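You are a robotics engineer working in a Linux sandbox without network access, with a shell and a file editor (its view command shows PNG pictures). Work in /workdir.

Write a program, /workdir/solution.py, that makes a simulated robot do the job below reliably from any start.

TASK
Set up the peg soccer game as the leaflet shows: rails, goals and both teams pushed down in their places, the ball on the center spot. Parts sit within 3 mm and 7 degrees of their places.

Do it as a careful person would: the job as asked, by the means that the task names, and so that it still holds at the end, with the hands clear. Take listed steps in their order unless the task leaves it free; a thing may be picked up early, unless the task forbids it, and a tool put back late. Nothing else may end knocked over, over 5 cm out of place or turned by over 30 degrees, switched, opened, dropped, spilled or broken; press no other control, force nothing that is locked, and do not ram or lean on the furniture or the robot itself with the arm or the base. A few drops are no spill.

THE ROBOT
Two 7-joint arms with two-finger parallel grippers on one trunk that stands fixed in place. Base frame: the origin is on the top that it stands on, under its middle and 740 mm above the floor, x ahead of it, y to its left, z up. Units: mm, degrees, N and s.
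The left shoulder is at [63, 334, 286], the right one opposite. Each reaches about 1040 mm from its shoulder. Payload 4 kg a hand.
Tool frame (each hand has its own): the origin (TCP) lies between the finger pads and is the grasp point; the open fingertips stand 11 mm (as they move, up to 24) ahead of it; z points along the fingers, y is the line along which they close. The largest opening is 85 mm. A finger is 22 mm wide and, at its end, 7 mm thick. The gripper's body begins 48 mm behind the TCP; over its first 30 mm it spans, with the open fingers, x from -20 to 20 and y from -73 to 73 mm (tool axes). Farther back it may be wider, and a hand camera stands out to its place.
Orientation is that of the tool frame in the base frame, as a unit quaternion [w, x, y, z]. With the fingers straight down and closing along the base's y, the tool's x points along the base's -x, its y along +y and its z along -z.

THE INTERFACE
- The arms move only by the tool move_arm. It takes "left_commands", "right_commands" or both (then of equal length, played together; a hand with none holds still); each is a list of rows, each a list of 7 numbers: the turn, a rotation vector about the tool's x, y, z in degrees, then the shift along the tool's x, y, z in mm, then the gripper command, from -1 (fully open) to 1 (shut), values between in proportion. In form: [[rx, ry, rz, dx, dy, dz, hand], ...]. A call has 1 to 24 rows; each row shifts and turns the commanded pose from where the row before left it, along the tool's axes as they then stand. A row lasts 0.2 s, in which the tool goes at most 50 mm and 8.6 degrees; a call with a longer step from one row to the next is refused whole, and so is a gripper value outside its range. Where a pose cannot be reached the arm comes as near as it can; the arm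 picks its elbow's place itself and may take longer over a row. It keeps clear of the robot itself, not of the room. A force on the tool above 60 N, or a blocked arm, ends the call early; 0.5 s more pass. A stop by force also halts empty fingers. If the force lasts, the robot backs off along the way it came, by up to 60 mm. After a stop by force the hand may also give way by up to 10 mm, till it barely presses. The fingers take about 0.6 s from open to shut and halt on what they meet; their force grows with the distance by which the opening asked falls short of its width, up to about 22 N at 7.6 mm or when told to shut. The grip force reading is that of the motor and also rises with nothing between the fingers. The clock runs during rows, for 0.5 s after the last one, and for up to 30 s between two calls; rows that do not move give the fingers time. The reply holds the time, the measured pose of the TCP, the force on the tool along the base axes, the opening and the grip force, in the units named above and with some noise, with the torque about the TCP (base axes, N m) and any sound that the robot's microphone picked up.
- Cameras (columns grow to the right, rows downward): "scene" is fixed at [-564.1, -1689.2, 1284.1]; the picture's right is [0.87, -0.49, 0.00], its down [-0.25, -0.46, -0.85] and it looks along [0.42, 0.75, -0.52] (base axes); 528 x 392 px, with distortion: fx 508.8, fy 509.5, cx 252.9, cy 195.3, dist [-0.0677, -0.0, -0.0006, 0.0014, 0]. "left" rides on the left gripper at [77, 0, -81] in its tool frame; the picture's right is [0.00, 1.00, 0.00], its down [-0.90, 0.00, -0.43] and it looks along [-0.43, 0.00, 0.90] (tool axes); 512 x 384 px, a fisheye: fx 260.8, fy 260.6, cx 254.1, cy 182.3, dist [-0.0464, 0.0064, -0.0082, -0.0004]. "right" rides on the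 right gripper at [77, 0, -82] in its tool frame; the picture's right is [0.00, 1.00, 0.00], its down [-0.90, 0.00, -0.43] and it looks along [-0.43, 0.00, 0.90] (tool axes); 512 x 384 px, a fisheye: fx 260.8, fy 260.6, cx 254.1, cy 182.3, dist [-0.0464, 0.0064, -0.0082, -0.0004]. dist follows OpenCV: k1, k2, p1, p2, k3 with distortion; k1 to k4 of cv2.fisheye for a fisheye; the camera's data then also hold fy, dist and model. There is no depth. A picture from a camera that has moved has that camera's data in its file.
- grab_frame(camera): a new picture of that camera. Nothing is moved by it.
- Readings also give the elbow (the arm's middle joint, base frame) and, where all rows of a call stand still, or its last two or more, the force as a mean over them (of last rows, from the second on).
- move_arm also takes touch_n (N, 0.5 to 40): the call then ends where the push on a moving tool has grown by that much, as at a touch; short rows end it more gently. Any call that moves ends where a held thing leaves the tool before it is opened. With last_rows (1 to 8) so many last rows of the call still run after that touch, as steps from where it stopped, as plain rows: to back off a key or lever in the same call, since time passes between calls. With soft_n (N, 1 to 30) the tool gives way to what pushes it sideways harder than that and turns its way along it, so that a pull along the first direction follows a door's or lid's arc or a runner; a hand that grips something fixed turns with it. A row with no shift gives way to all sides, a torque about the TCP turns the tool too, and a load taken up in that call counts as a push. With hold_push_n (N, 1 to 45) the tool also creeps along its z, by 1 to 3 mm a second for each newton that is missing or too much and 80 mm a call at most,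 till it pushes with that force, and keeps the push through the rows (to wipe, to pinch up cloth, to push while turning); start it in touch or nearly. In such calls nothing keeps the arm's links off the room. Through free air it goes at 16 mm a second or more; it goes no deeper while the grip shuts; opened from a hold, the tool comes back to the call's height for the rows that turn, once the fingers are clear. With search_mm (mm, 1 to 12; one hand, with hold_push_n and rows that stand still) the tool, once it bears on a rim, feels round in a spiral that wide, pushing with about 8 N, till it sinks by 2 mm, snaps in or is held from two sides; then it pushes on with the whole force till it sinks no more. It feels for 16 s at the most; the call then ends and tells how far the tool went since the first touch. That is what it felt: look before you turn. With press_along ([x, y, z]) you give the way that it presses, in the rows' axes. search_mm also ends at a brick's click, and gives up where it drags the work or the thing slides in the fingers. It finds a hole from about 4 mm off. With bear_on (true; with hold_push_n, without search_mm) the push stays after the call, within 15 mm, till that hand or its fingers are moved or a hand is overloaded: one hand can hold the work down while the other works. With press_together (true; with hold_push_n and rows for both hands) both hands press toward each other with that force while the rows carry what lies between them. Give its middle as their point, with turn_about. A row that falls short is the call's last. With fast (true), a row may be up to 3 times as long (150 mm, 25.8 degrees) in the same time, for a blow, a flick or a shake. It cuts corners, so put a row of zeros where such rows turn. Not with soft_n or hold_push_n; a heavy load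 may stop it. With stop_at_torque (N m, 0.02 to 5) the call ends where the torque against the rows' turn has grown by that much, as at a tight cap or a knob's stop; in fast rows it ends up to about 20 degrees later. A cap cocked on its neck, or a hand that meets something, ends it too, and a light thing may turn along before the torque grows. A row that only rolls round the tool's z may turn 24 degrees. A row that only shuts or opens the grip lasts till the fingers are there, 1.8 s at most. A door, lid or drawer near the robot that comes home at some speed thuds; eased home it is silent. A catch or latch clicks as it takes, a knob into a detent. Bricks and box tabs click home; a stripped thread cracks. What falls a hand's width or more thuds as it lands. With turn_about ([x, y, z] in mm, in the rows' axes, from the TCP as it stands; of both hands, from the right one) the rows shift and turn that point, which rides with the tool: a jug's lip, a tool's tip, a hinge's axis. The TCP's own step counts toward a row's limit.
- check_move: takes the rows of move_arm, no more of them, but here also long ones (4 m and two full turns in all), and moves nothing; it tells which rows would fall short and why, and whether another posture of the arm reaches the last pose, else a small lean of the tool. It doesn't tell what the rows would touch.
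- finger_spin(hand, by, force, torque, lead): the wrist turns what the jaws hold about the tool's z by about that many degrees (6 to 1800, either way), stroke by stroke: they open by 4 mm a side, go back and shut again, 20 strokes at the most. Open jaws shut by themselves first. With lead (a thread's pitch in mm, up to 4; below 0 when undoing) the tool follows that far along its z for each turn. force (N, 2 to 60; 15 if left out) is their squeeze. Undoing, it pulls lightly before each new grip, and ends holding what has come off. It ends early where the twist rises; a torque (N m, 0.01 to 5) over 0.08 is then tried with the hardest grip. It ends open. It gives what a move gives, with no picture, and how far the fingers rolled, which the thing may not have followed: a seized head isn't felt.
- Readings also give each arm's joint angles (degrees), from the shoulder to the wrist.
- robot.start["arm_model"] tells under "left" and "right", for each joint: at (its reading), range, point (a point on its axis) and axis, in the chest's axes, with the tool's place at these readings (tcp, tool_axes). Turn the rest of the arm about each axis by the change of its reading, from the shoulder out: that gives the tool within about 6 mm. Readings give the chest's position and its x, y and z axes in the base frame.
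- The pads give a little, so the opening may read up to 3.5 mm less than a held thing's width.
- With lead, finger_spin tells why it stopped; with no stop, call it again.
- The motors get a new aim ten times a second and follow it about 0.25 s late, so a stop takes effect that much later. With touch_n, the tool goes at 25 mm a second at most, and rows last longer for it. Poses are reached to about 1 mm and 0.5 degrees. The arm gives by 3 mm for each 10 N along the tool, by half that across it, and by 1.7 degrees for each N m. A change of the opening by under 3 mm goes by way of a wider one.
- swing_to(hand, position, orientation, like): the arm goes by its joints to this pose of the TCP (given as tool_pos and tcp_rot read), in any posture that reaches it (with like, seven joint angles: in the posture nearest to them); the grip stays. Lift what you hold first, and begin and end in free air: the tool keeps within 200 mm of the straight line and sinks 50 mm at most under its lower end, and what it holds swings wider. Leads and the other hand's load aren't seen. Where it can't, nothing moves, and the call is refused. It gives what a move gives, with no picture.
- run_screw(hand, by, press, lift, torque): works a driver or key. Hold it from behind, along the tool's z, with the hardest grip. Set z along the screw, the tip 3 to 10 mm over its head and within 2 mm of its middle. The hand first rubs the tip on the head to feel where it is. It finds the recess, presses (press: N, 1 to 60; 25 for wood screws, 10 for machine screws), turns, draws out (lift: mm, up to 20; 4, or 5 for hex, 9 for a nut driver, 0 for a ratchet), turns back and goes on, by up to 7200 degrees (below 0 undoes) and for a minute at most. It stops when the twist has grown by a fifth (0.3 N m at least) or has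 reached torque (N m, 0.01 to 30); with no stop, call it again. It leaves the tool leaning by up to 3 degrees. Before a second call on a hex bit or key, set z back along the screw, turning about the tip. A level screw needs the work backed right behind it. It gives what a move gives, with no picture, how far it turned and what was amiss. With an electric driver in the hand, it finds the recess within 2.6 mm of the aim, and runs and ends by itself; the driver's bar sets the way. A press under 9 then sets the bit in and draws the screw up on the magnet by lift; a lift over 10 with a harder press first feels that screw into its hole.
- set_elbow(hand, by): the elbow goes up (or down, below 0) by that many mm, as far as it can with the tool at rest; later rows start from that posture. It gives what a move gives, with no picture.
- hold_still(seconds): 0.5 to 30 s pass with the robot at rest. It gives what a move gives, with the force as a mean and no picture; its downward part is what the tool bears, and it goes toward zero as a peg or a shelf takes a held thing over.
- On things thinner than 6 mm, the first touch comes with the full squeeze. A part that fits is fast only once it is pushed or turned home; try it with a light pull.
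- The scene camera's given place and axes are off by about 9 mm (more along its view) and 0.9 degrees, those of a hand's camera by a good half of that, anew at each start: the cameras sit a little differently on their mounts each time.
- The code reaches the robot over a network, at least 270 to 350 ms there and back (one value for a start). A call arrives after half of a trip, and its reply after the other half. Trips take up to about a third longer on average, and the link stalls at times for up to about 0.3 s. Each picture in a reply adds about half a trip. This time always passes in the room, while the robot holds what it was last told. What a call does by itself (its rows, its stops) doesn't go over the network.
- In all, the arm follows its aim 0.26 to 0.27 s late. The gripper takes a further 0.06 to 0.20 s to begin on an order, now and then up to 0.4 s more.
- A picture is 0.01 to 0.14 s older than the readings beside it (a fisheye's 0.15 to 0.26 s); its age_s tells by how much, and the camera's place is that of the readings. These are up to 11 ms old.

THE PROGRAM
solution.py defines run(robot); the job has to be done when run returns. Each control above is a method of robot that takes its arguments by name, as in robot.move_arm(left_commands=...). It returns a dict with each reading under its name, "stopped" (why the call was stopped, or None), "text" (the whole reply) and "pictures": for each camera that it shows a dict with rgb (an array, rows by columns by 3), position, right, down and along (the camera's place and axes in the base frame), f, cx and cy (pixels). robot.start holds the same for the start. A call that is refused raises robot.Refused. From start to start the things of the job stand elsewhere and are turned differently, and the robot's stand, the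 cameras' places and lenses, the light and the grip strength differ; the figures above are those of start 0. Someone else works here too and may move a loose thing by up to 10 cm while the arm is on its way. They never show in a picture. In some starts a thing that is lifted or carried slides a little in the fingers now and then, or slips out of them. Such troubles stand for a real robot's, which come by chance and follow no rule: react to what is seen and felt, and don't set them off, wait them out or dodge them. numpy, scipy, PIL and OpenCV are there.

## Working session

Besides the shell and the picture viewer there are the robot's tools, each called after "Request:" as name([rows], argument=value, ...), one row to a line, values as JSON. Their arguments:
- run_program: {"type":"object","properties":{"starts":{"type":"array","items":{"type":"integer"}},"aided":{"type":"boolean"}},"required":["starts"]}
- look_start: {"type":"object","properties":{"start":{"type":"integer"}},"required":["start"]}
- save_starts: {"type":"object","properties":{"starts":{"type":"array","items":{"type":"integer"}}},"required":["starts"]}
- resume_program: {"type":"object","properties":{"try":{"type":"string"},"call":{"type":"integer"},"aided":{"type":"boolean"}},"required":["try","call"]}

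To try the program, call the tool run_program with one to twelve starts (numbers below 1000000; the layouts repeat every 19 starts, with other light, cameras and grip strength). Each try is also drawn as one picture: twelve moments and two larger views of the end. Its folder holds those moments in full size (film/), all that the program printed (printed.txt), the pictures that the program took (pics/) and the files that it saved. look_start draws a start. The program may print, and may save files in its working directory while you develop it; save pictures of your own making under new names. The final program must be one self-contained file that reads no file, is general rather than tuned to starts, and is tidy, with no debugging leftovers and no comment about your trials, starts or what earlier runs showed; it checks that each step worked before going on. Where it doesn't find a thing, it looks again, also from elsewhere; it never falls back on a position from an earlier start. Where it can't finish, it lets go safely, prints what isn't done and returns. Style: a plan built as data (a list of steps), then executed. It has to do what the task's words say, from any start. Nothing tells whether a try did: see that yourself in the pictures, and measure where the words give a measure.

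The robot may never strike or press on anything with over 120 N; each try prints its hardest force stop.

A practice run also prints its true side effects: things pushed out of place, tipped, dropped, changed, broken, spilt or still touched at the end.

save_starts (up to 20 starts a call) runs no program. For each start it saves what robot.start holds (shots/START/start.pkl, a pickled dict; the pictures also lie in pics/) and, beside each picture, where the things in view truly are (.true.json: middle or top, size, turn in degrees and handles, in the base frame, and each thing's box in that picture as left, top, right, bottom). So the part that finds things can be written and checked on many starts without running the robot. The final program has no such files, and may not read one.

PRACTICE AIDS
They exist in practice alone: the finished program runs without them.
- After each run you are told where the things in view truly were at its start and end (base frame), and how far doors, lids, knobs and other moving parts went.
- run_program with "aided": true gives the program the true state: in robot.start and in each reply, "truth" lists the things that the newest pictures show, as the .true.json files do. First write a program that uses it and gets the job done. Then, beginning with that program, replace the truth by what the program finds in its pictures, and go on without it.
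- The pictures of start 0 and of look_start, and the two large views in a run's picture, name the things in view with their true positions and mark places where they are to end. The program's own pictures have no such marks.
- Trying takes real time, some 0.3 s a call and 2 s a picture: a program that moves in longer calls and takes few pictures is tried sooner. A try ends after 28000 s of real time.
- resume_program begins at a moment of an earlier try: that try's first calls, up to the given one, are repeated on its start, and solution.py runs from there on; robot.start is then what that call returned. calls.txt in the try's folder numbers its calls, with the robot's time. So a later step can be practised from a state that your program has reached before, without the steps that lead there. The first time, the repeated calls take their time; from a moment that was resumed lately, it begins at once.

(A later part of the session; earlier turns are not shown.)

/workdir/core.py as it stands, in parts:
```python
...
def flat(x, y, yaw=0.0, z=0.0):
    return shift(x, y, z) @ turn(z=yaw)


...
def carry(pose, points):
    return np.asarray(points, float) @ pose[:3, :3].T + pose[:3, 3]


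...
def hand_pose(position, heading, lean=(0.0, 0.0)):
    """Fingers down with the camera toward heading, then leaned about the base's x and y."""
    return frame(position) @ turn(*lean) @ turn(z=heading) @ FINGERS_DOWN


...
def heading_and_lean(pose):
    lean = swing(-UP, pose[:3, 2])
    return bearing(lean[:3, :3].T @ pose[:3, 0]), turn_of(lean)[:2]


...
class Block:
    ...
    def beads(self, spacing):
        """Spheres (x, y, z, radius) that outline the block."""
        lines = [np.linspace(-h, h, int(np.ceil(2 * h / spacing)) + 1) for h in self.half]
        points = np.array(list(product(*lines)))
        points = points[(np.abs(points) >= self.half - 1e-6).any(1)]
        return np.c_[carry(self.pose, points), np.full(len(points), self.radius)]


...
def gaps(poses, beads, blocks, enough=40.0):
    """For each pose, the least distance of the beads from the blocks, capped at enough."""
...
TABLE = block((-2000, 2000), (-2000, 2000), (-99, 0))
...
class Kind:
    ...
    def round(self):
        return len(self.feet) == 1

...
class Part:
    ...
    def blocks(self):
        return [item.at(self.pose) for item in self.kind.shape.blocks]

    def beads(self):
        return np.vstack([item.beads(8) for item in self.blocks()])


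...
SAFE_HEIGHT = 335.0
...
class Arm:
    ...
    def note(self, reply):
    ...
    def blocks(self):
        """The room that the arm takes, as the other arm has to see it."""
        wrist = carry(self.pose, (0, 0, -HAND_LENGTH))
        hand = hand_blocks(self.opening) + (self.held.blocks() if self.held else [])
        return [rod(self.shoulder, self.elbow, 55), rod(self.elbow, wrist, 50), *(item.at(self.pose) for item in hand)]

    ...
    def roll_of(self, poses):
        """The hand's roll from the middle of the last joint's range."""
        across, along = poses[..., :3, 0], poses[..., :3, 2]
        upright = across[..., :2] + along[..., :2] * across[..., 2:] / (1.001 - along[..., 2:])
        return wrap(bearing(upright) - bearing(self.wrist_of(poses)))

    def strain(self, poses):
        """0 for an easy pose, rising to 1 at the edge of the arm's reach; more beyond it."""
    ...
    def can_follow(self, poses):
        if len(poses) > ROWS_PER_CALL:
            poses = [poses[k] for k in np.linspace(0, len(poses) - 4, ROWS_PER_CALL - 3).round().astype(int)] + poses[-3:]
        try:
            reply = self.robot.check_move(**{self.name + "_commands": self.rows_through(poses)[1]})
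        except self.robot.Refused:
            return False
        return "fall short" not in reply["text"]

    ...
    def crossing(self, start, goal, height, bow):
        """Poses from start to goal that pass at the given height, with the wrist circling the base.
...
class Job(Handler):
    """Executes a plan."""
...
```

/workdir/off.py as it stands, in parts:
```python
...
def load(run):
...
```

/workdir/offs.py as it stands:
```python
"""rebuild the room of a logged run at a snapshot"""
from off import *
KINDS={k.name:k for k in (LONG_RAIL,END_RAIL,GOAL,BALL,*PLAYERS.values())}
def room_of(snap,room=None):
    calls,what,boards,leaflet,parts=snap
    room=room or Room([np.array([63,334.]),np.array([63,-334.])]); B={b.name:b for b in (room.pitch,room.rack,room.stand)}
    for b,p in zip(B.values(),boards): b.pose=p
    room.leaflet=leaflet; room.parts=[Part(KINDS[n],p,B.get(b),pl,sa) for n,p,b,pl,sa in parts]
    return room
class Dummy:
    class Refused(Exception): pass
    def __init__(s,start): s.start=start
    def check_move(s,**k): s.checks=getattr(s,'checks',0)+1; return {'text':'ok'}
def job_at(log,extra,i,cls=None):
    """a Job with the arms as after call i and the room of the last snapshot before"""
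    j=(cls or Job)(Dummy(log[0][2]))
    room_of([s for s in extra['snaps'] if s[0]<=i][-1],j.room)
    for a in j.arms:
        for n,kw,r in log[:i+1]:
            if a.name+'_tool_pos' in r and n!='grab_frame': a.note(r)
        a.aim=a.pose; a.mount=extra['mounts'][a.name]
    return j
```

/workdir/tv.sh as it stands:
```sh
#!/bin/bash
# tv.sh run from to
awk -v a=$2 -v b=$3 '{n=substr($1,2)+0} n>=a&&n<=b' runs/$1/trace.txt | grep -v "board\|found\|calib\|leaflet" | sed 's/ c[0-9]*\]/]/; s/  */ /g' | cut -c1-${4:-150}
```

Request:
run_program(starts=[19,20,22,24,26,28,29,30,32,33,35,37])

```text
start 19: the program ran to its end; ended at 1195 s after 549 calls; force stops 0; side effects: none; picture: runs/021_start19/film.png
truly, at the start (base frame, mm): long rail middle [326.0, 268.0, 27.0], turned -1.0 degrees; end rail middle [324.0, 200.0, 20.0], turned -1.0 degrees; white goal middle [290.0, -259.0, 40.0], turned -90.0 degrees; red peg player middle [334.0, -341.0, 27.0], turned -130.0 degrees; red peg player middle [586.0, -279.0, 27.0], turned 138.0 degrees; red peg player middle [122.0, -38.0, 27.0], turned -147.0 degrees; red peg player middle [223.0, -309.0, 27.0], turned -10.0 degrees; long rail middle [327.0, 302.0, 27.0], turned -1.0 degrees; end rail middle [325.0, 234.0, 20.0], turned -1.0 degrees; white goal middle [290.0, -211.0, 40.0], turned -90.0 degrees; blue peg player middle [168.0, 62.0, 27.0], turned 178.0 degrees; blue peg player middle [42.0, -157.0, 27.0], turned 93.0 degrees; blue peg player middle [220.0, -48.0, 27.0], turned -56.0 degrees; blue peg player middle [658.0, -281.0, 27.0], turned 82.0 degrees; white wooden ball middle [432.0, -306.0, 10.0], turned 159.0 degrees; peg soccer leaflet middle [629.0, -5.0, 133.0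], turned -90.0 degrees
truly, at the end (base frame, mm): long rail middle [450.0, -4.0, 29.0], turned 90.0 degrees; end rail middle [365.0, 130.0, 34.0], turned 0.0 degrees; white goal middle [365.0, -120.0, 42.0], turned -89.0 degrees; red peg player middle [365.0, -45.0, 34.0], turned -82.0 degrees; red peg player middle [413.0, 55.0, 34.0], turned -175.0 degrees; red peg player middle [365.0, 80.0, 34.0], turned 153.0 degrees; red peg player middle [317.0, 15.0, 34.0], turned -34.0 degrees; long rail middle [280.0, -4.0, 29.0], turned -90.0 degrees; end rail middle [365.0, -139.0, 34.0], turned 0.0 degrees; white goal middle [364.0, 110.0, 42.0], turned -89.0 degrees; blue peg player middle [317.0, -65.0, 34.0], turned 122.0 degrees; blue peg player middle [413.0, -25.0, 34.0], turned 139.0 degrees; blue peg player middle [365.0, -90.0, 34.0], turned 36.0 degrees; blue peg player middle [365.0, 35.0, 34.0], turned 137.0 degrees; white wooden ball middle [365.0, -5.0, 27.0], turned -152.0 degrees; catch cup middle [255.0, 645.0, 9.0], turned -90.0 degrees
The game is set up.

start 20: the program ran to its end; ended at 1142 s after 543 calls; force stops 0; side effects: none; picture: runs/021_start20/film.png
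truly, at the start (base frame, mm): long rail middle [350.0, 255.0, 27.0], turned 6.0 degrees; end rail middle [357.0, 187.0, 20.0], turned 6.0 degrees; white goal middle [290.0, -259.0, 40.0], turned -90.0 degrees; red peg player middle [333.0, -384.0, 27.0], turned -58.0 degrees; red peg player middle [231.0, -335.0, 27.0], turned 134.0 degrees; red peg player middle [381.0, -339.0, 27.0], turned -152.0 degrees; red peg player middle [574.0, -299.0, 27.0], turned -32.0 degrees; long rail middle [347.0, 289.0, 27.0], turned 6.0 degrees; end rail middle [354.0, 221.0, 20.0], turned 6.0 degrees; white goal middle [290.0, -211.0, 40.0], turned -90.0 degrees; blue peg player middle [443.0, -321.0, 9.0], turned 1.0 degrees; blue peg player middle [153.0, -170.0, 27.0], turned -131.0 degrees; blue peg player middle [288.0, -355.0, 27.0], turned -114.0 degrees; blue peg player middle [159.0, -49.0, 27.0], turned -5.0 degrees; white wooden ball middle [221.0, -133.0, 10.0], turned 140.0 degrees; peg soccer leaflet middle [629.0, -5.0, 133.0], turned -90.0 degrees
truly, at the end (base frame, mm): long rail middle [450.0, -5.0, 29.0], turned -90.0 degrees; end rail middle [365.0, 130.0, 34.0], turned 0.0 degrees; white goal middle [365.0, -120.0, 42.0], turned -90.0 degrees; red peg player middle [365.0, -45.0, 34.0], turned 70.0 degrees; red peg player middle [317.0, 15.0, 34.0], turned -122.0 degrees; red peg player middle [364.0, 80.0, 34.0], turned -139.0 degrees; red peg player middle [413.0, 54.0, 34.0], turned 19.0 degrees; long rail middle [280.0, -5.0, 29.0], turned -90.0 degrees; end rail middle [366.0, -139.0, 34.0], turned 0.0 degrees; white goal middle [364.0, 110.0, 42.0], turned -90.0 degrees; blue peg player middle [413.0, -25.0, 34.0], turned 31.0 degrees; blue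 peg player middle [317.0, -65.0, 34.0], turned -96.0 degrees; blue peg player middle [365.0, 35.0, 34.0], turned -55.0 degrees; blue peg player middle [365.0, -90.0, 34.0], turned 18.0 degrees; white wooden ball middle [365.0, -5.0, 27.0], turned 161.0 degrees; catch cup middle [255.0, 645.0, 9.0], turned -90.0 degrees
The game is set up.

start 22: the program ran to its end; ended at 1112 s after 528 calls; force stops 0; side effects: none; picture: runs/021_start22/film.png
truly, at the start (base frame, mm): long rail middle [370.0, 271.0, 27.0], turned 7.0 degrees; end rail middle [379.0, 203.0, 20.0], turned 7.0 degrees; white goal middle [290.0, -259.0, 40.0], turned -90.0 degrees; red peg player middle [491.0, -138.0, 27.0], turned -88.0 degrees; red peg player middle [544.0, -247.0, 27.0], turned 153.0 degrees; red peg player middle [436.0, -365.0, 27.0], turned -75.0 degrees; red peg player middle [387.0, -362.0, 27.0], turned -147.0 degrees; long rail middle [366.0, 304.0, 27.0], turned 7.0 degrees; end rail middle [375.0, 237.0, 20.0], turned 7.0 degrees; white goal middle [290.0, -211.0, 40.0], turned -90.0 degrees; blue peg player middle [159.0, -180.0, 27.0], turned 79.0 degrees; blue peg player middle [175.0, -257.0, 27.0], turned -94.0 degrees; blue peg player middle [351.0, -305.0, 27.0], turned -57.0 degrees; blue peg player middle [158.0, -300.0, 27.0], turned -144.0 degrees; white wooden ball middle [325.0, -347.0, 10.0], turned -141.0 degrees; peg soccer leaflet middle [629.0, -5.0, 133.0], turned -90.0 degrees
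truly, at the end (base frame, mm): long rail middle [450.0, -4.0, 29.0], turned 90.0 degrees; end rail middle [365.0, 130.0, 34.0], turned 0.0 degrees; white goal middle [366.0, -120.0, 42.0], turned -89.0 degrees; red peg player middle [365.0, 80.0, 34.0], turned -6.0 degrees; red peg player middle [317.0, 15.0, 34.0], turned -139.0 degrees; red peg player middle [365.0, -45.0, 34.0], turned -24.0 degrees; red peg player middle [413.0, 55.0, 34.0], turned -95.0 degrees; long rail middle [280.0, -5.0, 29.0], turned -90.0 degrees; end rail middle [366.0, -139.0, 34.0], turned 0.0 degrees; white goal middle [365.0, 110.0, 42.0], turned -90.0 degrees; blue peg player middle [317.0, -65.0, 34.0], turned 120.0 degrees; blue peg player middle [413.0, -25.0, 34.0], turned -77.0 degrees; blue peg player middle [365.0, -90.0, 34.0], turned -38.0 degrees; blue peg player middle [365.0, 35.0, 34.0], turned -101.0 degrees; white wooden ball middle [365.0, -5.0, 27.0], turned -45.0 degrees; catch cup middle [255.0, 645.0, 9.0], turned -90.0 degrees
The game is set up.

start 24: the program ran to its end; ended at 95 s after 28 calls; force stops 0; side effects: none; picture: runs/021_start24/film.png
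truly, at the start (base frame, mm): long rail middle [339.0, 267.0, 27.0], turned -1.0 degrees; end rail middle [337.0, 199.0, 20.0], turned -1.0 degrees; white goal middle [290.0, -259.0, 40.0], turned -90.0 degrees; red peg player middle [456.0, -383.0, 27.0], turned -170.0 degrees; red peg player middle [515.0, -320.0, 9.0], turned -180.0 degrees; red peg player middle [499.0, -169.0, 27.0], turned -35.0 degrees; red peg player middle [317.0, -320.0, 27.0], turned 41.0 degrees; long rail middle [339.0, 301.0, 27.0], turned -1.0 degrees; end rail middle [338.0, 233.0, 20.0], turned -1.0 degrees; white goal middle [290.0, -211.0, 40.0], turned -90.0 degrees; blue peg player middle [371.0, -355.0, 27.0], turned -146.0 degrees; blue peg player middle [196.0, -7.0, 27.0], turned -163.0 degrees; blue peg player middle [473.0, -327.0, 27.0], turned -104.0 degrees; blue peg player middle [494.0, -3.0, 27.0], turned 57.0 degrees; white wooden ball middle [243.0, -99.0, 10.0], turned 30.0 degrees; peg soccer leaflet middle [629.0, -5.0, 133.0], turned -90.0 degrees
truly, at the end (base frame, mm): long rail middle [339.0, 267.0, 27.0], turned -1.0 degrees; end rail middle [337.0, 199.0, 20.0], turned -1.0 degrees; white goal middle [290.0, -259.0, 40.0], turned -90.0 degrees; red peg player middle [456.0, -383.0, 27.0], turned -170.0 degrees; red peg player middle [515.0, -320.0, 9.0], turned -180.0 degrees; red peg player middle [499.0, -169.0, 27.0], turned -35.0 degrees; red peg player middle [317.0, -320.0, 27.0], turned 41.0 degrees; long rail middle [339.0, 301.0, 27.0], turned -1.0 degrees; end rail middle [338.0, 233.0, 20.0], turned -1.0 degrees; white goal middle [290.0, -211.0, 40.0], turned -90.0 degrees; blue peg player middle [371.0, -355.0, 27.0], turned -146.0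 degrees; blue peg player middle [196.0, -7.0, 27.0], turned -163.0 degrees; blue peg player middle [473.0, -327.0, 27.0], turned -104.0 degrees; blue peg player middle [494.0, -3.0, 27.0], turned 57.0 degrees; white wooden ball middle [243.0, -99.0, 10.0], turned 30.0 degrees; peg soccer leaflet middle [629.0, -5.0, 133.0], turned -90.0 degrees
Stopped: no hand can get there to look.
Not done: everything

start 26: the program ran to its end; ended at 1093 s after 519 calls; force stops 0; side effects: none; picture: runs/021_start26/film.png
truly, at the start (base frame, mm): long rail middle [353.0, 272.0, 27.0], turned -4.0 degrees; end rail middle [348.0, 204.0, 20.0], turned -4.0 degrees; white goal middle [290.0, -259.0, 40.0], turned -90.0 degrees; red peg player middle [283.0, -345.0, 27.0], turned 156.0 degrees; red peg player middle [180.0, -38.0, 27.0], turned -68.0 degrees; red peg player middle [409.0, -352.0, 27.0], turned -73.0 degrees; red peg player middle [140.0, -94.0, 27.0], turned -27.0 degrees; long rail middle [355.0, 306.0, 27.0], turned -4.0 degrees; end rail middle [350.0, 238.0, 20.0], turned -4.0 degrees; white goal middle [290.0, -211.0, 40.0], turned -90.0 degrees; blue peg player middle [490.0, -211.0, 32.0], turned -90.0 degrees; blue peg player middle [526.0, -325.0, 27.0], turned 31.0 degrees; blue peg player middle [476.0, -361.0, 27.0], turned -71.0 degrees; blue peg player middle [515.0, -366.0, 27.0], turned -102.0 degrees; white wooden ball middle [293.0, -174.0, 10.0], turned 15.0 degrees; soccer pitch middle [365.0, -5.0, 9.0], turned -90.0 degrees
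truly, at the end (base frame, mm): long rail middle [450.0, -5.0, 29.0], turned -90.0 degrees; end rail middle [365.0, 130.0, 34.0], turned 0.0 degrees; white goal middle [364.0, -120.0, 42.0], turned -90.0 degrees; red peg player middle [365.0, -45.0, 34.0], turned -161.0 degrees; red peg player middle [365.0, 80.0, 34.0], turned 38.0 degrees; red peg player middle [413.0, 55.0, 34.0], turned -20.0 degrees; red peg player middle [317.0, 15.0, 34.0], turned -26.0 degrees; long rail middle [280.0, -5.0, 29.0], turned -90.0 degrees; end rail middle [364.0, -139.0, 34.0], turned 0.0 degrees; white goal middle [365.0, 110.0, 42.0], turned -90.0 degrees; blue peg player middle [365.0, -91.0, 34.0], turned 15.0 degrees; blue peg player middle [317.0, -65.0, 34.0], turned 133.0 degrees; blue peg player middle [413.0, -25.0, 34.0], turned -45.0 degrees; blue peg player middle [365.0, 35.0, 34.0], turned -41.0 degrees; white wooden ball middle [365.0, -5.0, 27.0], turned 34.0 degrees; catch cup middle [255.0, 645.0, 9.0], turned -90.0 degrees
The game is set up.

start 28: the program ran to its end; ended at 3171 s after 1114 calls; force stops 0; side effects: none; picture: runs/021_start28/film.png
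truly, at the start (base frame, mm): long rail middle [284.0, -58.0, 27.0], turned 1.0 degrees; end rail middle [285.0, -126.0, 20.0], turned 1.0 degrees; white goal middle [240.0, -609.0, 40.0], turned -90.0 degrees; red peg player middle [281.0, -692.0, 27.0], turned 50.0 degrees; red peg player middle [241.0, -667.0, 27.0], turned -2.0 degrees; red peg player middle [167.0, -461.0, 27.0], turned 77.0 degrees; red peg player middle [449.0, -334.0, 27.0], turned -114.0 degrees; long rail middle [283.0, -24.0, 27.0], turned 1.0 degrees; end rail middle [284.0, -92.0, 20.0], turned 1.0 degrees; white goal middle [240.0, -561.0, 40.0], turned -90.0 degrees; blue peg player middle [549.0, -632.0, 27.0], turned 113.0 degrees; blue peg player middle [98.0, -574.0, 27.0], turned -167.0 degrees; blue peg player middle [56.0, -613.0, 27.0], turned -132.0 degrees; blue peg player middle [140.0, -523.0, 27.0], turned -72.0 degrees; white wooden ball middle [168.0, -405.0, 10.0], turned -165.0 degrees; long spacer middle [420.0, 39.0, 40.0], turned -90.0 degrees
truly, at the end (base frame, mm): long rail middle [400.0, -355.0, 29.0], turned 89.0 degrees; end rail middle [315.0, -219.0, 43.0], turned 180.0 degrees; white goal middle [240.0, -609.0, 40.0], turned -90.0 degrees; red peg player middle [281.0, -692.0, 27.0], turned 50.0 degrees; red peg player middle [241.0, -667.0, 27.0], turned -2.0 degrees; red peg player middle [167.0, -461.0, 27.0], turned 77.0 degrees; red peg player middle [449.0, -334.0, 27.0], turned -114.0 degrees; long rail middle [206.0, -309.0, 18.0], turned -82.0 degrees; end rail middle [284.0, -88.0, 20.0], turned 2.0 degrees; white goal middle [240.0, -561.0, 40.0], turned -90.0 degrees; blue peg player middle [549.0, -632.0, 27.0], turned 113.0 degrees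; blue peg player middle [98.0, -574.0, 27.0], turned -167.0 degrees; blue peg player middle [56.0, -613.0, 27.0], turned -132.0 degrees; blue peg player middle [140.0, -523.0, 27.0], turned -72.0 degrees; white wooden ball middle [168.0, -405.0, 10.0], turned -165.0 degrees; marble chute middle [315.0, 583.0, 34.0], turned -180.0 degrees
Stopped: the long rail at the near side cannot be set.
Not done: long rail at the near side, end rail at the red end, end rail at the blue end, goal at the red end, goal at the blue end, red player at (0, 85), red player at (-48, 20), red player at (48, 60), red player at (0, -40), blue player at (0, -85), blue player at (-48, -60), blue player at (48, -20), blue player at (0, 40), ball on the center spot

start 29: the program ran to its end; ended at 976 s after 489 calls; force stops 0; side effects: none; picture: runs/021_start29/film.png
truly, at the start (base frame, mm): long rail middle [301.0, 261.0, 27.0], turned -7.0 degrees; end rail middle [293.0, 193.0, 20.0], turned -7.0 degrees; white goal middle [264.0, -257.0, 40.0], turned -91.0 degrees; red peg player middle [451.0, -353.0, 27.0], turned 0.0 degrees; red peg player middle [163.0, -143.0, 27.0], turned 79.0 degrees; red peg player middle [174.0, -9.0, 27.0], turned 7.0 degrees; red peg player middle [499.0, -79.0, 27.0], turned -115.0 degrees; long rail middle [305.0, 294.0, 27.0], turned -7.0 degrees; end rail middle [297.0, 227.0, 20.0], turned -7.0 degrees; white goal middle [265.0, -209.0, 40.0], turned -91.0 degrees; blue peg player middle [498.0, -144.0, 27.0], turned 163.0 degrees; blue peg player middle [390.0, -362.0, 27.0], turned 81.0 degrees; blue peg player middle [464.0, -312.0, 27.0], turned -89.0 degrees; blue peg player middle [296.0, -387.0, 27.0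], turned 109.0 degrees; white wooden ball middle [180.0, -282.0, 10.0], turned -8.0 degrees; peg soccer leaflet middle [629.0, -5.0, 133.0], turned -90.0 degrees
truly, at the end (base frame, mm): long rail middle [450.0, -4.0, 29.0], turned -90.0 degrees; end rail middle [364.0, 130.0, 34.0], turned 0.0 degrees; white goal middle [365.0, -120.0, 42.0], turned -90.0 degrees; red peg player middle [365.0, -45.0, 34.0], turned 47.0 degrees; red peg player middle [413.0, 55.0, 34.0], turned 120.0 degrees; red peg player middle [317.0, 15.0, 34.0], turned -17.0 degrees; red peg player middle [365.0, 80.0, 34.0], turned -41.0 degrees; long rail middle [280.0, -4.0, 29.0], turned -90.0 degrees; end rail middle [365.0, -139.0, 34.0], turned 0.0 degrees; white goal middle [365.0, 110.0, 42.0], turned -90.0 degrees; blue peg player middle [365.0, -90.0, 34.0], turned 106.0 degrees; blue peg player middle [413.0, -25.0, 34.0], turned 132.0 degrees; blue peg player middle [317.0, -65.0, 34.0], turned -7.0 degrees; blue peg player middle [365.0, 35.0, 34.0], turned -179.0 degrees; white wooden ball middle [365.0, -5.0, 27.0], turned 20.0 degrees; catch cup middle [255.0, 645.0, 9.0], turned -90.0 degrees
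The game is set up.

start 30: the program ran to its end; ended at 995 s after 483 calls; force stops 0; side effects: none; picture: runs/021_start30/film.png
truly, at the start (base frame, mm): long rail middle [390.0, 245.0, 27.0], turned 1.0 degrees; end rail middle [391.0, 177.0, 20.0], turned 1.0 degrees; white goal middle [290.0, -309.0, 40.0], turned -90.0 degrees; red peg player middle [494.0, -127.0, 27.0], turned 79.0 degrees; red peg player middle [403.0, -390.0, 27.0], turned 21.0 degrees; red peg player middle [506.0, -173.0, 27.0], turned 96.0 degrees; red peg player middle [567.0, -336.0, 27.0], turned 122.0 degrees; long rail middle [390.0, 279.0, 27.0], turned 1.0 degrees; end rail middle [391.0, 211.0, 20.0], turned 1.0 degrees; white goal middle [290.0, -261.0, 40.0], turned -90.0 degrees; blue peg player middle [561.0, -396.0, 27.0], turned 81.0 degrees; blue peg player middle [502.0, 22.0, 27.0], turned -41.0 degrees; blue peg player middle [205.0, -40.0, 27.0], turned -60.0 degrees; blue peg player middle [134.0, -285.0, 27.0], turned -97.0 degrees; white wooden ball middle [343.0, -372.0, 10.0], turned 116.0 degrees; peg soccer leaflet middle [629.0, -55.0, 133.0], turned -90.0 degrees
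truly, at the end (base frame, mm): long rail middle [450.0, -55.0, 29.0], turned 90.0 degrees; end rail middle [366.0, 80.0, 34.0], turned 0.0 degrees; white goal middle [365.0, -170.0, 42.0], turned -90.0 degrees; red peg player middle [365.0, 30.0, 34.0], turned -170.0 degrees; red peg player middle [365.0, -95.0, 34.0], turned 66.0 degrees; red peg player middle [317.0, -35.0, 34.0], turned 121.0 degrees; red peg player middle [413.0, 5.0, 34.0], turned 169.0 degrees; long rail middle [280.0, -55.0, 29.0], turned -90.0 degrees; end rail middle [365.0, -189.0, 34.0], turned 0.0 degrees; white goal middle [365.0, 60.0, 42.0], turned -90.0 degrees; blue peg player middle [365.0, -15.0, 34.0], turned 125.0 degrees; blue peg player middle [317.0, -115.0, 34.0], turned -23.0 degrees; blue peg player middle [365.0, -140.0, 34.0], turned -124.0 degrees; blue peg player middle [413.0, -75.0, 34.0], turned -87.0 degrees; white wooden ball middle [365.0, -55.0, 27.0], turned 158.0 degrees; catch cup middle [255.0, 595.0, 9.0], turned -90.0 degrees
The game is set up.

start 32: the program ran to its end; ended at 1208 s after 614 calls; force stops 0; side effects: none; picture: runs/021_start32/film.png
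truly, at the start (base frame, mm): long rail middle [378.0, 295.0, 27.0], turned -1.0 degrees; end rail middle [377.0, 227.0, 20.0], turned -1.0 degrees; white goal middle [290.0, -259.0, 40.0], turned -90.0 degrees; red peg player middle [203.0, -32.0, 27.0], turned -85.0 degrees; red peg player middle [152.0, -274.0, 27.0], turned 28.0 degrees; red peg player middle [545.0, -261.0, 27.0], turned 16.0 degrees; red peg player middle [296.0, -336.0, 27.0], turned -140.0 degrees; long rail middle [378.0, 329.0, 27.0], turned -1.0 degrees; end rail middle [377.0, 261.0, 20.0], turned -1.0 degrees; white goal middle [290.0, -211.0, 40.0], turned -90.0 degrees; blue peg player middle [406.0, -349.0, 27.0], turned 75.0 degrees; blue peg player middle [166.0, 22.0, 27.0], turned 74.0 degrees; blue peg player middle [91.0, -115.0, 27.0], turned 17.0 degrees; blue peg player middle [229.0, 5.0, 27.0], turned -151.0 degrees; white wooden ball middle [152.0, -207.0, 10.0], turned 59.0 degrees; peg soccer leaflet middle [629.0, -5.0, 133.0], turned -90.0 degrees
truly, at the end (base frame, mm): long rail middle [450.0, -4.0, 29.0], turned 90.0 degrees; end rail middle [365.0, 130.0, 34.0], turned 0.0 degrees; white goal middle [365.0, -120.0, 42.0], turned -90.0 degrees; red peg player middle [364.0, 80.0, 34.0], turned -15.0 degrees; red peg player middle [317.0, 15.0, 34.0], turned 6.0 degrees; red peg player middle [413.0, 55.0, 34.0], turned 136.0 degrees; red peg player middle [365.0, -45.0, 34.0], turned -88.0 degrees; long rail middle [280.0, -5.0, 29.0], turned -90.0 degrees; end rail middle [365.0, -140.0, 34.0], turned 0.0 degrees; white goal middle [364.0, 110.0, 42.0], turned -90.0 degrees; blue peg player middle [413.0, -25.0, 34.0], turned 122.0 degrees; blue peg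 player middle [317.0, -65.0, 34.0], turned 102.0 degrees; blue peg player middle [365.0, 35.0, 34.0], turned 61.0 degrees; blue peg player middle [365.0, -90.0, 34.0], turned -101.0 degrees; white wooden ball middle [365.0, -5.0, 27.0], turned 100.0 degrees; catch cup middle [255.0, 645.0, 9.0], turned -90.0 degrees
The game is set up.

start 33: the program ran to its end; ended at 1810 s after 819 calls; force stops 0; side effects: none; picture: runs/021_start33/film.png
truly, at the start (base frame, mm): long rail middle [364.0, 281.0, 27.0], turned -4.0 degrees; end rail middle [359.0, 214.0, 20.0], turned -4.0 degrees; white goal middle [290.0, -259.0, 40.0], turned -90.0 degrees; red peg player middle [179.0, -286.0, 27.0], turned -127.0 degrees; red peg player middle [155.0, -21.0, 27.0], turned -138.0 degrees; red peg player middle [210.0, -331.0, 27.0], turned -142.0 degrees; red peg player middle [212.0, 89.0, 27.0], turned -22.0 degrees; long rail middle [366.0, 315.0, 27.0], turned -4.0 degrees; end rail middle [362.0, 248.0, 20.0], turned -4.0 degrees; white goal middle [290.0, -211.0, 40.0], turned -90.0 degrees; blue peg player middle [333.0, -370.0, 9.0], turned 10.0 degrees; blue peg player middle [543.0, -347.0, 27.0], turned -135.0 degrees; blue peg player middle [286.0, -326.0, 9.0], turned 167.0 degrees; blue peg player middle [366.0, -378.0, 27.0], turned -153.0 degrees; white wooden ball middle [174.0, -246.0, 10.0], turned -175.0 degrees; peg soccer leaflet middle [629.0, -5.0, 133.0], turned -90.0 degrees
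truly, at the end (base frame, mm): long rail middle [450.0, -5.0, 29.0], turned 90.0 degrees; end rail middle [365.0, 130.0, 34.0], turned 0.0 degrees; white goal middle [366.0, -120.0, 42.0], turned -90.0 degrees; red peg player middle [413.0, 55.0, 34.0], turned -82.0 degrees; red peg player middle [317.0, 15.0, 34.0], turned -82.0 degrees; red peg player middle [365.0, -45.0, 34.0], turned -112.0 degrees; red peg player middle [365.0, 80.0, 34.0], turned -114.0 degrees; long rail middle [280.0, -5.0, 29.0], turned -90.0 degrees; end rail middle [365.0, -140.0, 34.0], turned 0.0 degrees; white goal middle [365.0, 110.0, 42.0], turned -90.0 degrees; blue peg player middle [365.0, 35.0, 34.0], turned -113.0 degrees; blue peg player middle [413.0, -25.0, 34.0], turned -94.0 degrees; blue peg player middle [366.0, -90.0, 34.0], turned 96.0 degrees; blue peg player middle [317.0, -65.0, 34.0], turned -116.0 degrees; white wooden ball middle [182.0, 82.0, 10.0], turned -174.0 degrees; catch cup middle [255.0, 645.0, 9.0], turned -90.0 degrees
Stopped: the ball on the center spot cannot be set.
Not done: ball on the center spot

start 35: the program ran to its end; ended at 1063 s after 511 calls; force stops 0; side effects: none; picture: runs/021_start35/film.png
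truly, at the start (base frame, mm): long rail middle [309.0, 203.0, 27.0], turned 4.0 degrees; end rail middle [314.0, 135.0, 20.0], turned 4.0 degrees; white goal middle [290.0, -309.0, 40.0], turned -90.0 degrees; red peg player middle [204.0, -207.0, 27.0], turned 121.0 degrees; red peg player middle [410.0, -392.0, 27.0], turned 60.0 degrees; red peg player middle [117.0, -146.0, 27.0], turned -95.0 degrees; red peg player middle [568.0, -273.0, 27.0], turned 62.0 degrees; long rail middle [307.0, 237.0, 27.0], turned 4.0 degrees; end rail middle [311.0, 169.0, 20.0], turned 4.0 degrees; white goal middle [290.0, -261.0, 40.0], turned -90.0 degrees; blue peg player middle [309.0, -395.0, 27.0], turned -161.0 degrees; blue peg player middle [566.0, -344.0, 27.0], turned -60.0 degrees; blue peg player middle [105.0, -242.0, 27.0], turned -44.0 degrees; blue peg player middle [147.0, -294.0, 27.0], turned -146.0 degrees; white wooden ball middle [482.0, -340.0, 10.0], turned 156.0 degrees; peg soccer leaflet middle [597.0, 29.0, 133.0], turned -92.0 degrees
truly, at the end (base frame, mm): long rail middle [450.0, -55.0, 29.0], turned 90.0 degrees; end rail middle [365.0, 80.0, 34.0], turned 0.0 degrees; white goal middle [365.0, -170.0, 42.0], turned -90.0 degrees; red peg player middle [365.0, 29.0, 34.0], turned 54.0 degrees; red peg player middle [365.0, -96.0, 34.0], turned 111.0 degrees; red peg player middle [317.0, -35.0, 34.0], turned -111.0 degrees; red peg player middle [413.0, 4.0, 34.0], turned 60.0 degrees; long rail middle [280.0, -55.0, 29.0], turned 90.0 degrees; end rail middle [365.0, -190.0, 34.0], turned 0.0 degrees; white goal middle [365.0, 60.0, 42.0], turned -90.0 degrees; blue peg player middle [365.0, -140.0, 34.0], turned -43.0 degrees;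 blue peg player middle [413.0, -76.0, 34.0], turned -66.0 degrees; blue peg player middle [365.0, -15.0, 34.0], turned 45.0 degrees; blue peg player middle [317.0, -116.0, 34.0], turned -111.0 degrees; white wooden ball middle [365.0, -55.0, 27.0], turned -175.0 degrees; marble run base middle [365.0, 595.0, 123.0], turned -90.0 degrees
The game is set up.

start 37: the program ran to its end; ended at 1004 s after 499 calls; force stops 0; side effects: none; picture: runs/021_start37/film.png
truly, at the start (base frame, mm): long rail middle [273.0, 261.0, 27.0], turned -5.0 degrees; end rail middle [267.0, 193.0, 20.0], turned -5.0 degrees; white goal middle [240.0, -259.0, 40.0], turned -90.0 degrees; red peg player middle [463.0, -328.0, 27.0], turned -54.0 degrees; red peg player middle [447.0, 67.0, 27.0], turned -19.0 degrees; red peg player middle [288.0, -371.0, 27.0], turned 47.0 degrees; red peg player middle [56.0, -205.0, 27.0], turned -144.0 degrees; long rail middle [276.0, 295.0, 27.0], turned -5.0 degrees; end rail middle [270.0, 227.0, 20.0], turned -5.0 degrees; white goal middle [240.0, -211.0, 40.0], turned -90.0 degrees; blue peg player middle [411.0, -345.0, 27.0], turned -2.0 degrees; blue peg player middle [112.0, -199.0, 27.0], turned 67.0 degrees; blue peg player middle [107.0, -239.0, 27.0], turned 117.0 degrees; blue peg player middle [89.0, -24.0, 27.0], turned -25.0 degrees; white wooden ball middle [113.0, -151.0, 10.0], turned 50.0 degrees; peg soccer leaflet middle [579.0, -5.0, 133.0], turned -90.0 degrees
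truly, at the end (base frame, mm): long rail middle [400.0, -5.0, 29.0], turned 90.0 degrees; end rail middle [315.0, 130.0, 34.0], turned 0.0 degrees; white goal middle [315.0, -120.0, 42.0], turned -90.0 degrees; red peg player middle [363.0, 55.0, 34.0], turned 49.0 degrees; red peg player middle [315.0, 80.0, 34.0], turned 51.0 degrees; red peg player middle [315.0, -45.0, 34.0], turned 99.0 degrees; red peg player middle [267.0, 15.0, 34.0], turned -133.0 degrees; long rail middle [230.0, -5.0, 29.0], turned 90.0 degrees; end rail middle [315.0, -140.0, 34.0], turned 0.0 degrees; white goal middle [315.0, 110.0, 42.0], turned -90.0 degrees; blue peg player middle [363.0, -25.0, 34.0], turned 30.0 degrees; blue peg player middle [315.0, -90.0, 34.0], turned 99.0 degrees; blue peg player middle [315.0, 35.0, 34.0], turned -157.0 degrees; blue peg player middle [267.0, -65.0, 34.0], turned 18.0 degrees; white wooden ball middle [315.0, -5.0, 27.0], turned 77.0 degrees; marble run base middle [315.0, 645.0, 123.0], turned -90.0 degrees
The game is set up.
```

```bash
cd /workdir; sed 's/  */ /g' runs/021_start24/trace.txt | cut -c1-140 | head -40; echo; ./tv.sh 021_start28 60 420 130
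```

```text
[3 t2 c4] no way left [354.72 -16. 292.71] (180.00 [ 0. -0.])
[4 t2 c6] no way left [359.18 -32.64 292.71] (-150.00 [0. 0.])
[5 t2 c10] no way left [283.77 11.93 274.13] (165.00 [ -3.88 -14.49])
[6 t2 c13] no way left [430.13 -4.71 291.35] (-165.00 [-3.88 14.49])
[7 t2 c16] no way left [283.77 -43.93 274.13] (-165.00 [ 3.88 -14.49])
[8 t2 c19] no way left [212.82 -16. 236.86] (180.00 [ 0. -30.])
[9 t2 c22] no way left [371.36 -44.82 292.71] (-120.00 [0. 0.])
[10 t2 c25] no way left [418.84 14.84 291.35] (-135.00 [-10.61 10.61])
[11 t2 c29] no way left [311.7 -92.3 274.13] (-135.00 [ 10.61 -10.61])
[12 t2 c32] no way left [430.13 -27.29 291.35] (165.00 [ 3.88 14.49])
[13 t2 c36] no way left [ 236.29 -103.59 236.86] (-150.00 [ 15. -25.98])
[14 t2 c39] no way left [359.18 0.64 292.71] (150.00 [ 0. -0.])
[14 t2 c39] trouble: no hand can get there to look
[15 t2 c42] no way left [354.72 -16. 292.71] (180.00 [ 0. -0.])
[16 t2 c45] no way left [359.18 -32.64 292.71] (-150.00 [0. 0.])
[17 t2 c49] no way left [283.77 11.93 274.13] (165.00 [ -3.88 -14.49])
[18 t2 c52] no way left [430.13 -4.71 291.35] (-165.00 [-3.88 14.49])
[19 t2 c55] no way left [283.77 -43.93 274.13] (-165.00 [ 3.88 -14.49])
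[20 t2 c58] no way left [212.82 -16. 236.86] (180.00 [ 0. -30.])
[21 t2 c61] no way left [371.36 -44.82 292.71] (-120.00 [0. 0.])
[22 t2 c64] no way left [418.84 14.84 291.35] (-135.00 [-10.61 10.61])
[23 t2 c67] no way left [311.7 -92.3 274.13] (-135.00 [ 10.61 -10.61])
[24 t2 c70] no way left [430.13 -27.29 291.35] (165.00 [ 3.88 14.49])
[25 t2 c74] no way left [ 236.29 -103.59 236.86] (-150.00 [ 15. -25.98])
[26 t2 c77] no way left [359.18 0.64 292.71] (150.00 [ 0. -0.])
[26 t2 c77] trouble: no hand can get there to look

[91 t216] === step long rail at the far side
[93 t250] pick long rail right [284.36 -57.49 51.49] (0.88 [-0. -0.]) 0.00 6
[98 t258] closed 6.30 [0.03 0.15 0.12] [-0.19 -1.7 -1.11]
[110 t284] shown 0.87 281 [ 0.83 0.04 -0.14] [ 0.01 0.49 -0.52]
[119 t302] own view 0.85 28 0.60 [0.07 0.16 0.03]
[121 t308] touch 1.11 [-0.01 -0.71] -0.17 [0.8 0.3 0. ] [-0.01 -0.02 -0.05]
[122 t309] push 0.50 [ 0.4 0.6 -0.2] [ 0.02 0.13 -0.02]
[126 t314] in place long rail 1 0.91 155 [-0.35 -0.68 11.78]
[137 t337] in place long rail 3 0.89 323 [-0.03 -0.5 0. ]
[137 t337] === step long rail at the near side
[143 t357] pick long rail left [281.71 -23.82 52.88] (0.97 [ 0.2 -12. ]) 1.20 6
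[148 t365] closed 6.60 [ 0.03 -0.1 0.27] [ 1.1 -1.83 0.41]
[158 t380] shown 0.81 274 [ 0.18 0.55 -0.23] [ 0.01 0.18 -0. ]
[164 t391] own view 0.98 42 0.50 [ 0.07 -0.15 0.04]
[166 t396] touch 1.90 [-0.75 -0.1 ] 0.06 [ 2.4 1.61 -0.3 ] [-0.02 -0.2 -0.07]
[167 t398] push 0.10 [1.4 1.8 0.7] [ 0.06 0.12 -0.04]
[171 t403] in place long rail 1 0.80 97 [ 0.46 -0.2 0. ]
[171 t403] === step end rail at the red end
[174 t411] pick end rail left [ 285.26 -124. 44.49] (1.32 [-0. -0.]) 0.00 6
[179 t419] closed 6.40 [ 0.09 0.08 -0.18] [-0.59 1.03 0.79]
[189 t435] shown 0.83 322 [ 0.42 0.24 -0.17] [-0.01 -0.07 -0.42]
[195 t443] own view 0.94 63 1.66 [0.23 0.43 0.24]
[198 t451] touch 15.27 [ 0.64 -0.05] -0.00 [-1.1 -0.6 0.1] [-0.02 -0.01 0.03]
[199 t453] push 15.20 [0.2 0.4 0.7] [0.06 0.08 0.02]
[200 t457] push 9.23 [1.4 0.5 2.1] [ 0.02 0.06 -0. ]
[201 t459] push 9.03 [ 2.31 -1.69 0.4 ] [-0.1 0.06 0.02]
[202 t461] push 9.00 [ 1.1 -0.2 1.9] [-0.02 0.14 0.05]
[210 t476] finger on left [-0.42 -0.29 9. ] [0.3 0.1 1.3]
[210 t476] pressed 8.96
[216 t488] finger on left [ 0.08 -0.79 7.3 ] [-0.6 0.1 0.6]
[216 t488] pressed 7.26
[217 t490] look for end rail [ 315.02 -220.81 34. ]
[233 t524] fallen end rail [ 315.51 -216.95 33.46] [ 1. -0. -0.01] [ 0. -0.22 0.98] 0.79 157
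[253 t604] fallen end rail [ 315.37 -219.56 34.05] [ 1. -0.01 -0. ] [-0. 0.02 -1. ] 0.76 209
[253 t604] trouble: the end rail at the red end is not in its place
[265 t641] in place long rail 4 0.93 420 [-0.48 -0.62 0. ]
[265 t641] in place long rail 4 0.81 146 [-0.68 0.55 -0.47]
[265 t641] === step end rail at the red end
[267 t650] pick end rail right [ 365.45 -220.57 59.36] (-0.66 [0.98 0.18]) 9.00 6
[269 t652] refit end rail [ 315.37 -218.66 50.04] [-0.05 1.17 0. ] 0.61 89
[272 t657] refit end rail [ 315.33 -218.8 50.04] [-0.04 -0.14 0. ] 0.53 46
[274 t660] closed 6.50 [-0.09 -0.41 -0.04] [0.86 0.27 0.45]
[282 t686] hand over right [ 341. -176. 130.2] (19.82 [42.19 15.49]) 9.00 32
[285 t688] seen 0.87 135 [-0.24 0.68 -0.54] [-0.76 -0.15 0.67]
[288 t695] closed 31.90 [0.14 0.05 0.32] [0.72 0.76 0.34]
[299 t726] hand over left [ 339.2 -176.9 129.4] (19.82 [-42.44 -15.29]) 0.00 6
[302 t728] seen 0.85 205 [-0.89 -0.47 -0.58] [ 1.1 -0.42 -1.12]
[305 t735] closed 6.30 [ 0.01 -1.72 -0.13] [ 0.63 -1.82 0.72]
[321 t768] shown 0.66 253 [ 0.19 -0.31 -3.67] [ 0.01 0.87 -0.39]
[328 t785] own view 0.93 69 0.78 [-0.1 -0.05 -0.14]
[330 t790] touch 24.93 [-1.54 1.5 ] -0.09 [0.7 0.21 1.7 ] [-0.02 0.07 0.02]
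[331 t792] push 24.83 [ 0.41 -0.59 2.1 ] [-0.03 0.1 -0.04]
[332 t794] push 24.69 [-0.1 -0.3 1.2] [-0.05 0.03 -0.02]
[335 t800] touch 24.96 [ 0.47 -0.14] 0.02 [0.09 0.9 0.6 ] [ 0.03 0.08 -0. ]
[336 t802] push 24.94 [0.29 0.4 1. ] [-0.03 0.08 -0.01]
[337 t803] push 24.66 [0.3 0.1 1.8] [-0. 0.08 0. ]
[340 t810] touch 24.76 [0.86 0.13] -0.09 [-0.5 -0.21 0.6 ] [0.03 0.02 0.05]
[341 t811] push 24.29 [ 0.5 -0.19 1.4 ] [-0.02 0.02 -0.02]
[342 t813] push 24.29 [-0.3 -0.3 1.7] [ 0.01 0.05 -0.01]
[345 t819] touch 24.79 [-0.75 -0.19] -0.09 [ 0.1 -0.1 0.3] [0.03 0.01 0.03]
[346 t821] push 24.59 [ 0.11 -0.5 1.1 ] [ 0.04 0.03 -0. ]
[347 t822] push 24.32 [-0.82 1.49 0.6 ] [-0.03 0.03 -0.03]
[350 t829] touch 24.42 [-0.17 0.61] 0.37 [ 0.6 -0.19 0.9 ] [0.07 0.06 0.01]
[351 t830] push 24.42 [-0.41 0.49 1.2 ] [ 0.01 0.04 -0.03]
[352 t832] push 23.95 [-0.01 1. 1.2 ] [-0.02 0.11 -0.02]
[355 t838] touch 24.35 [-0.68 0.3 ] 0.02 [0.5 0.01 0.1 ] [ 0.01 0.06 -0. ]
[356 t840] push 24.35 [1.1 0.31 0.9 ] [ 0.02 0.07 -0.04]
[357 t841] push 24.35 [-0.5 0.09 1.6 ] [ 0.03 -0.03 -0. ]
[369 t862] shown 0.66 257 [-1.87 -0.01 3.21] [-0.05 7.05 0.07]
[377 t884] own view 0.92 71 0.28 [-0.02 0.14 -0.03]
[379 t889] touch 33.02 [ 1.45 -0.41] 0.02 [-0. 0.2 -0.3] [ 0.02 -0.04 0.01]
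[382 t893] touch 32.62 [ 0.57 -0.8 ] 0.01 [-0.3 0.3 1.1] [-0.04 -0.07 0.03]
[385 t898] touch 32.29 [ 0.33 -0.24] 0.14 [-0.29 -0.8 1.4 ] [-0.05 -0.13 0.06]
[388 t903] touch 31.95 [-0.11 -0.09] 0.23 [ 0.21 -0.5 1.1 ] [-0.06 -0.09 0.06]
[391 t908] touch 32.14 [-0.64 0.27] 0.13 [-0.18 -1.3 0.6 ] [-0.09 -0.02 0.18]
[394 t912] touch 31.79 [-1.48 -0.13] -0.22 [-0.38 -1.31 1.2 ] [-0.05 -0.13 0.11]
[407 t938] shown 0.68 264 [ 1.57 -0.05 -1.86] [ 0.03 -4.22 -0.07]
[414 t955] own view 0.96 72 0.66 [-0.1 0. -0.12]
[416 t961] touch 24.57 [0.76 0.3 ] -0.04 [0.29 0.5 2.8 ] [-0.01 0.26 0.02]
[417 t963] push 24.21 [-0.23 1.9 1.4 ] [ 0. -0.06 0.05]
[418 t964] push 24.41 [0.09 0.9 2. ] [0.01 0.15 0. ]
```

View /workdir/runs/021_start24/film.png

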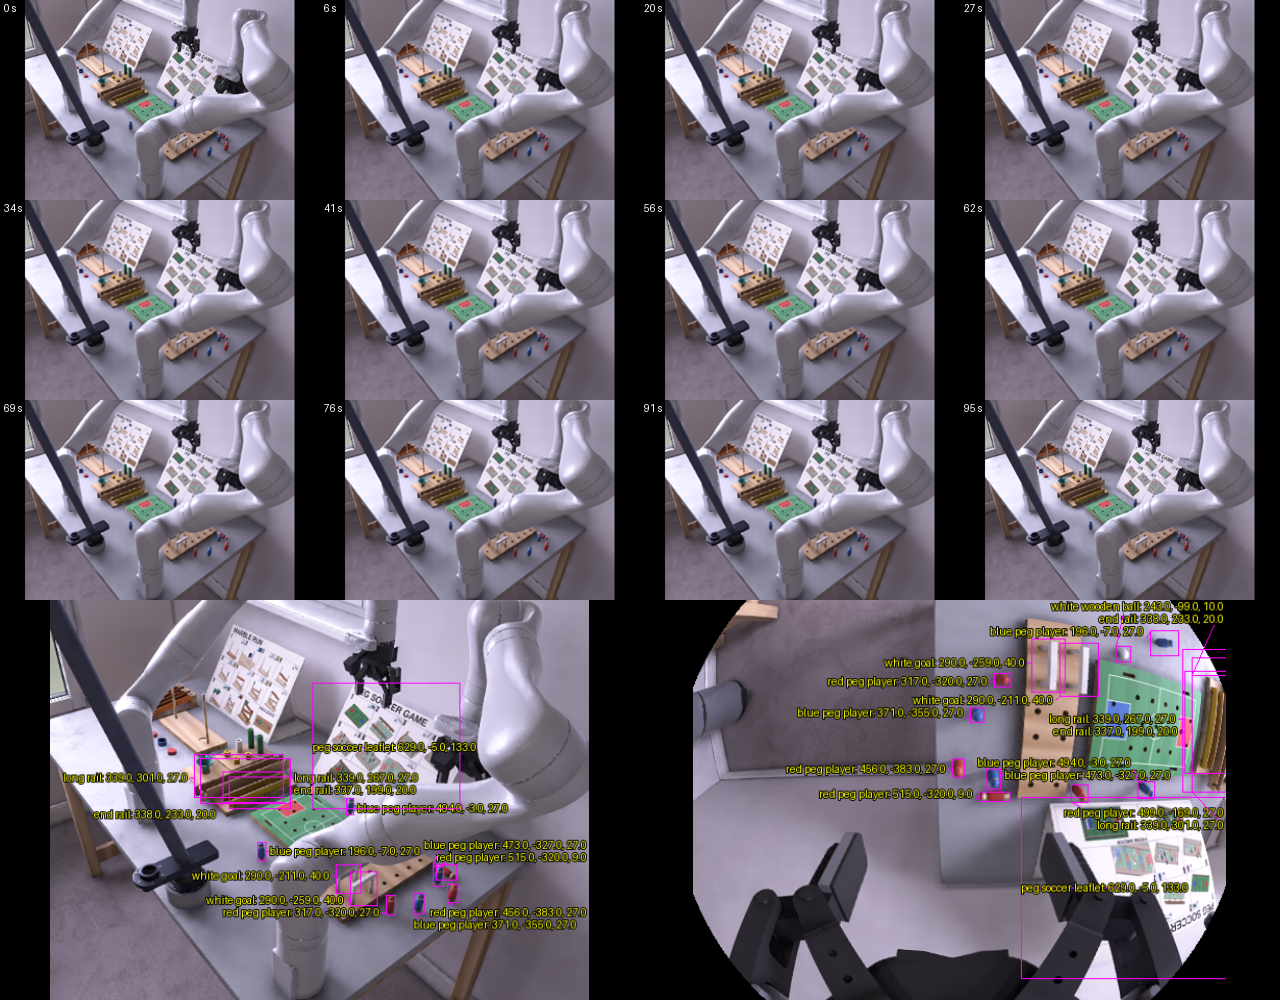

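```bash
cd /workdir && cat > t12.py <<'E'
from offs import *
import core
views,extra,log=load('runs/021_start24')
j=Job(Dummy(log[0][2])); j.room.pitch.pose=extra['pitch']; print(extra['pitch'][:3,3])
for n,kw,r in log[:5]:
    print(n,{k:np.round(v,1).tolist()[-2:] for k,v in kw.items()},r['text'][:300].replace('\n',' ') if n=='check_move' else '')
for a in j.arms:
    a.note(log[2][2]); a.aim=a.pose; print(a.name,a.pose[:3,3],heading_and_lean(a.pose),a.joints,a.elbow,a.roll_of(a.aim),a.strain([a.aim]))
arm=j.arms[1]; blocks=[TABLE]+j.room.blocks()+j.arms[0].blocks()
print([ (k,round(gaps([arm.aim],arm.beads(),[b])[0],1)) for k,b in enumerate(blocks) if gaps([arm.aim],arm.beads(),[b])[0]<40],len(j.room.blocks()))
heading=-58; spot=carry(flat(*arm.base,heading),(370,0,SAFE_HEIGHT)); goal=hand_pose(spot,heading+np.clip(arm.roll_of(arm.aim),-90,90))
for h,bow in product((335,390),(0,50,110,-60)):
    p=arm.crossing(arm.aim,goal,h,bow); print(h,bow,gaps(p[:-1],arm.beads(),blocks).round(0))
E
python3 t12.py
```

```text
[368. -16.   0.]
start {} 
move_arm {'left_commands': [[0.0, 0.0, 0.0, 0.0, 0.0, -27.4, -1.0]]} 
move_arm {'right_commands': [[0.0, 0.0, 0.0, 0.0, 0.0, -29.6, -1.0]]} 
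check_move {'right_commands': [[0.0, 0.0, 0.0, 0.0, 0.0, 0.0, -1.0], [0.0, 0.0, 0.0, 0.0, 0.0, 0.0, -1.0]]} every row is in reach
check_move {'right_commands': [[0.0, 0.0, 0.0, 0.0, 0.0, 0.0, -1.0], [0.0, 0.0, 0.0, 0.0, 0.0, 0.0, -1.0]]} every row is in reach
left [543.2   4.6 334.1] (np.float64(180.0), array([0., 0.])) [ 27.1  41.2 -18.6  43.1  12.3  97.  140.1] [308.6 209.2 603. ] -146.0426050293575 [0.67]
right [ 380.  -388.5  335.3] (np.float64(180.0), array([ 0.11, -0.11])) [106.1 -42.2  66.9 100.5  38.5  97.1 139.6] [ 144.4 -596.   599.6] -169.5129687758071 [1.19]
[] 12
335 0 [40. 40. 40. 40. 40. 40. 40. 40. 40. 40. 40. 40. 40. 40. 40. 40. 40. 40. 40. 40. 40. 40. 40. 40. 40. 40. 40. 40. 40. 40. 40. 40. 40. 40. 40. 40. 40. 40. 40. 40. 40. 40. 40. 40.]
335 50 [40. 40. 40. 40. 40. 40. 40. 40. 40. 40. 40. 40. 40. 40. 40. 40. 40. 40. 40. 40. 40. 40. 40. 40. 40. 40. 40. 40. 40. 40. 40. 40. 40. 40. 40. 40. 40. 40. 40. 40. 40. 40. 40. 40.]
335 110 [40. 40. 40. 40. 40. 40. 40. 40. 40. 40. 40. 40. 40. 40. 40. 40. 40. 40. 40. 40. 40. 40. 40. 40. 40. 40. 40. 40. 40. 40. 40. 40. 40. 40. 40. 40. 40. 40. 40. 40. 40. 40. 40. 40.]
335 -60 [40. 40. 40. 40. 40. 40. 40. 40. 40. 40. 40. 40. 40. 40. 40. 40. 40. 40. 40. 40. 40. 40. 40. 40. 40. 40. 40. 40. 40. 40. 40. 40. 40. 40. 40. 40. 40. 40. 40. 40. 40. 40. 40. 40.]
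390 0 [40. 40. 40. 40. 40. 40. 40. 40. 40. 40. 40. 40. 40. 40. 40. 40. 40. 40. 40. 40. 40. 40. 40. 40. 40. 40. 40. 40. 40. 40. 40. 40. 40. 40. 40. 40. 40. 40. 40. 40. 40. 40. 40. 40.]
390 50 [40. 40. 40. 40. 40. 40. 40. 40. 40. 40. 40. 40. 40. 40. 40. 40. 40. 40. 40. 40. 40. 40. 40. 40. 40. 40. 40. 40. 40. 40. 40. 40. 40. 40. 40. 40. 40. 40. 40. 40. 40. 40. 40. 40.]
390 110 [40. 40. 40. 40. 40. 40. 40. 40. 40. 40. 40. 40. 40. 40. 40. 40. 40. 40. 40. 40. 40. 40. 40. 40. 40. 40. 40. 40. 40. 40. 40. 40. 40. 40. 40. 40. 40. 40. 40. 40. 40. 40. 40. 40.]
390 -60 [40. 40. 40. 40. 40. 40. 40. 40. 40. 40. 40. 40. 40. 40. 40. 40. 40. 40. 40. 40. 40. 40. 40. 40. 40. 40. 40. 40. 40. 40. 40. 40. 40. 40. 40. 40. 40. 40. 40. 40. 40. 40. 40. 40.]
```

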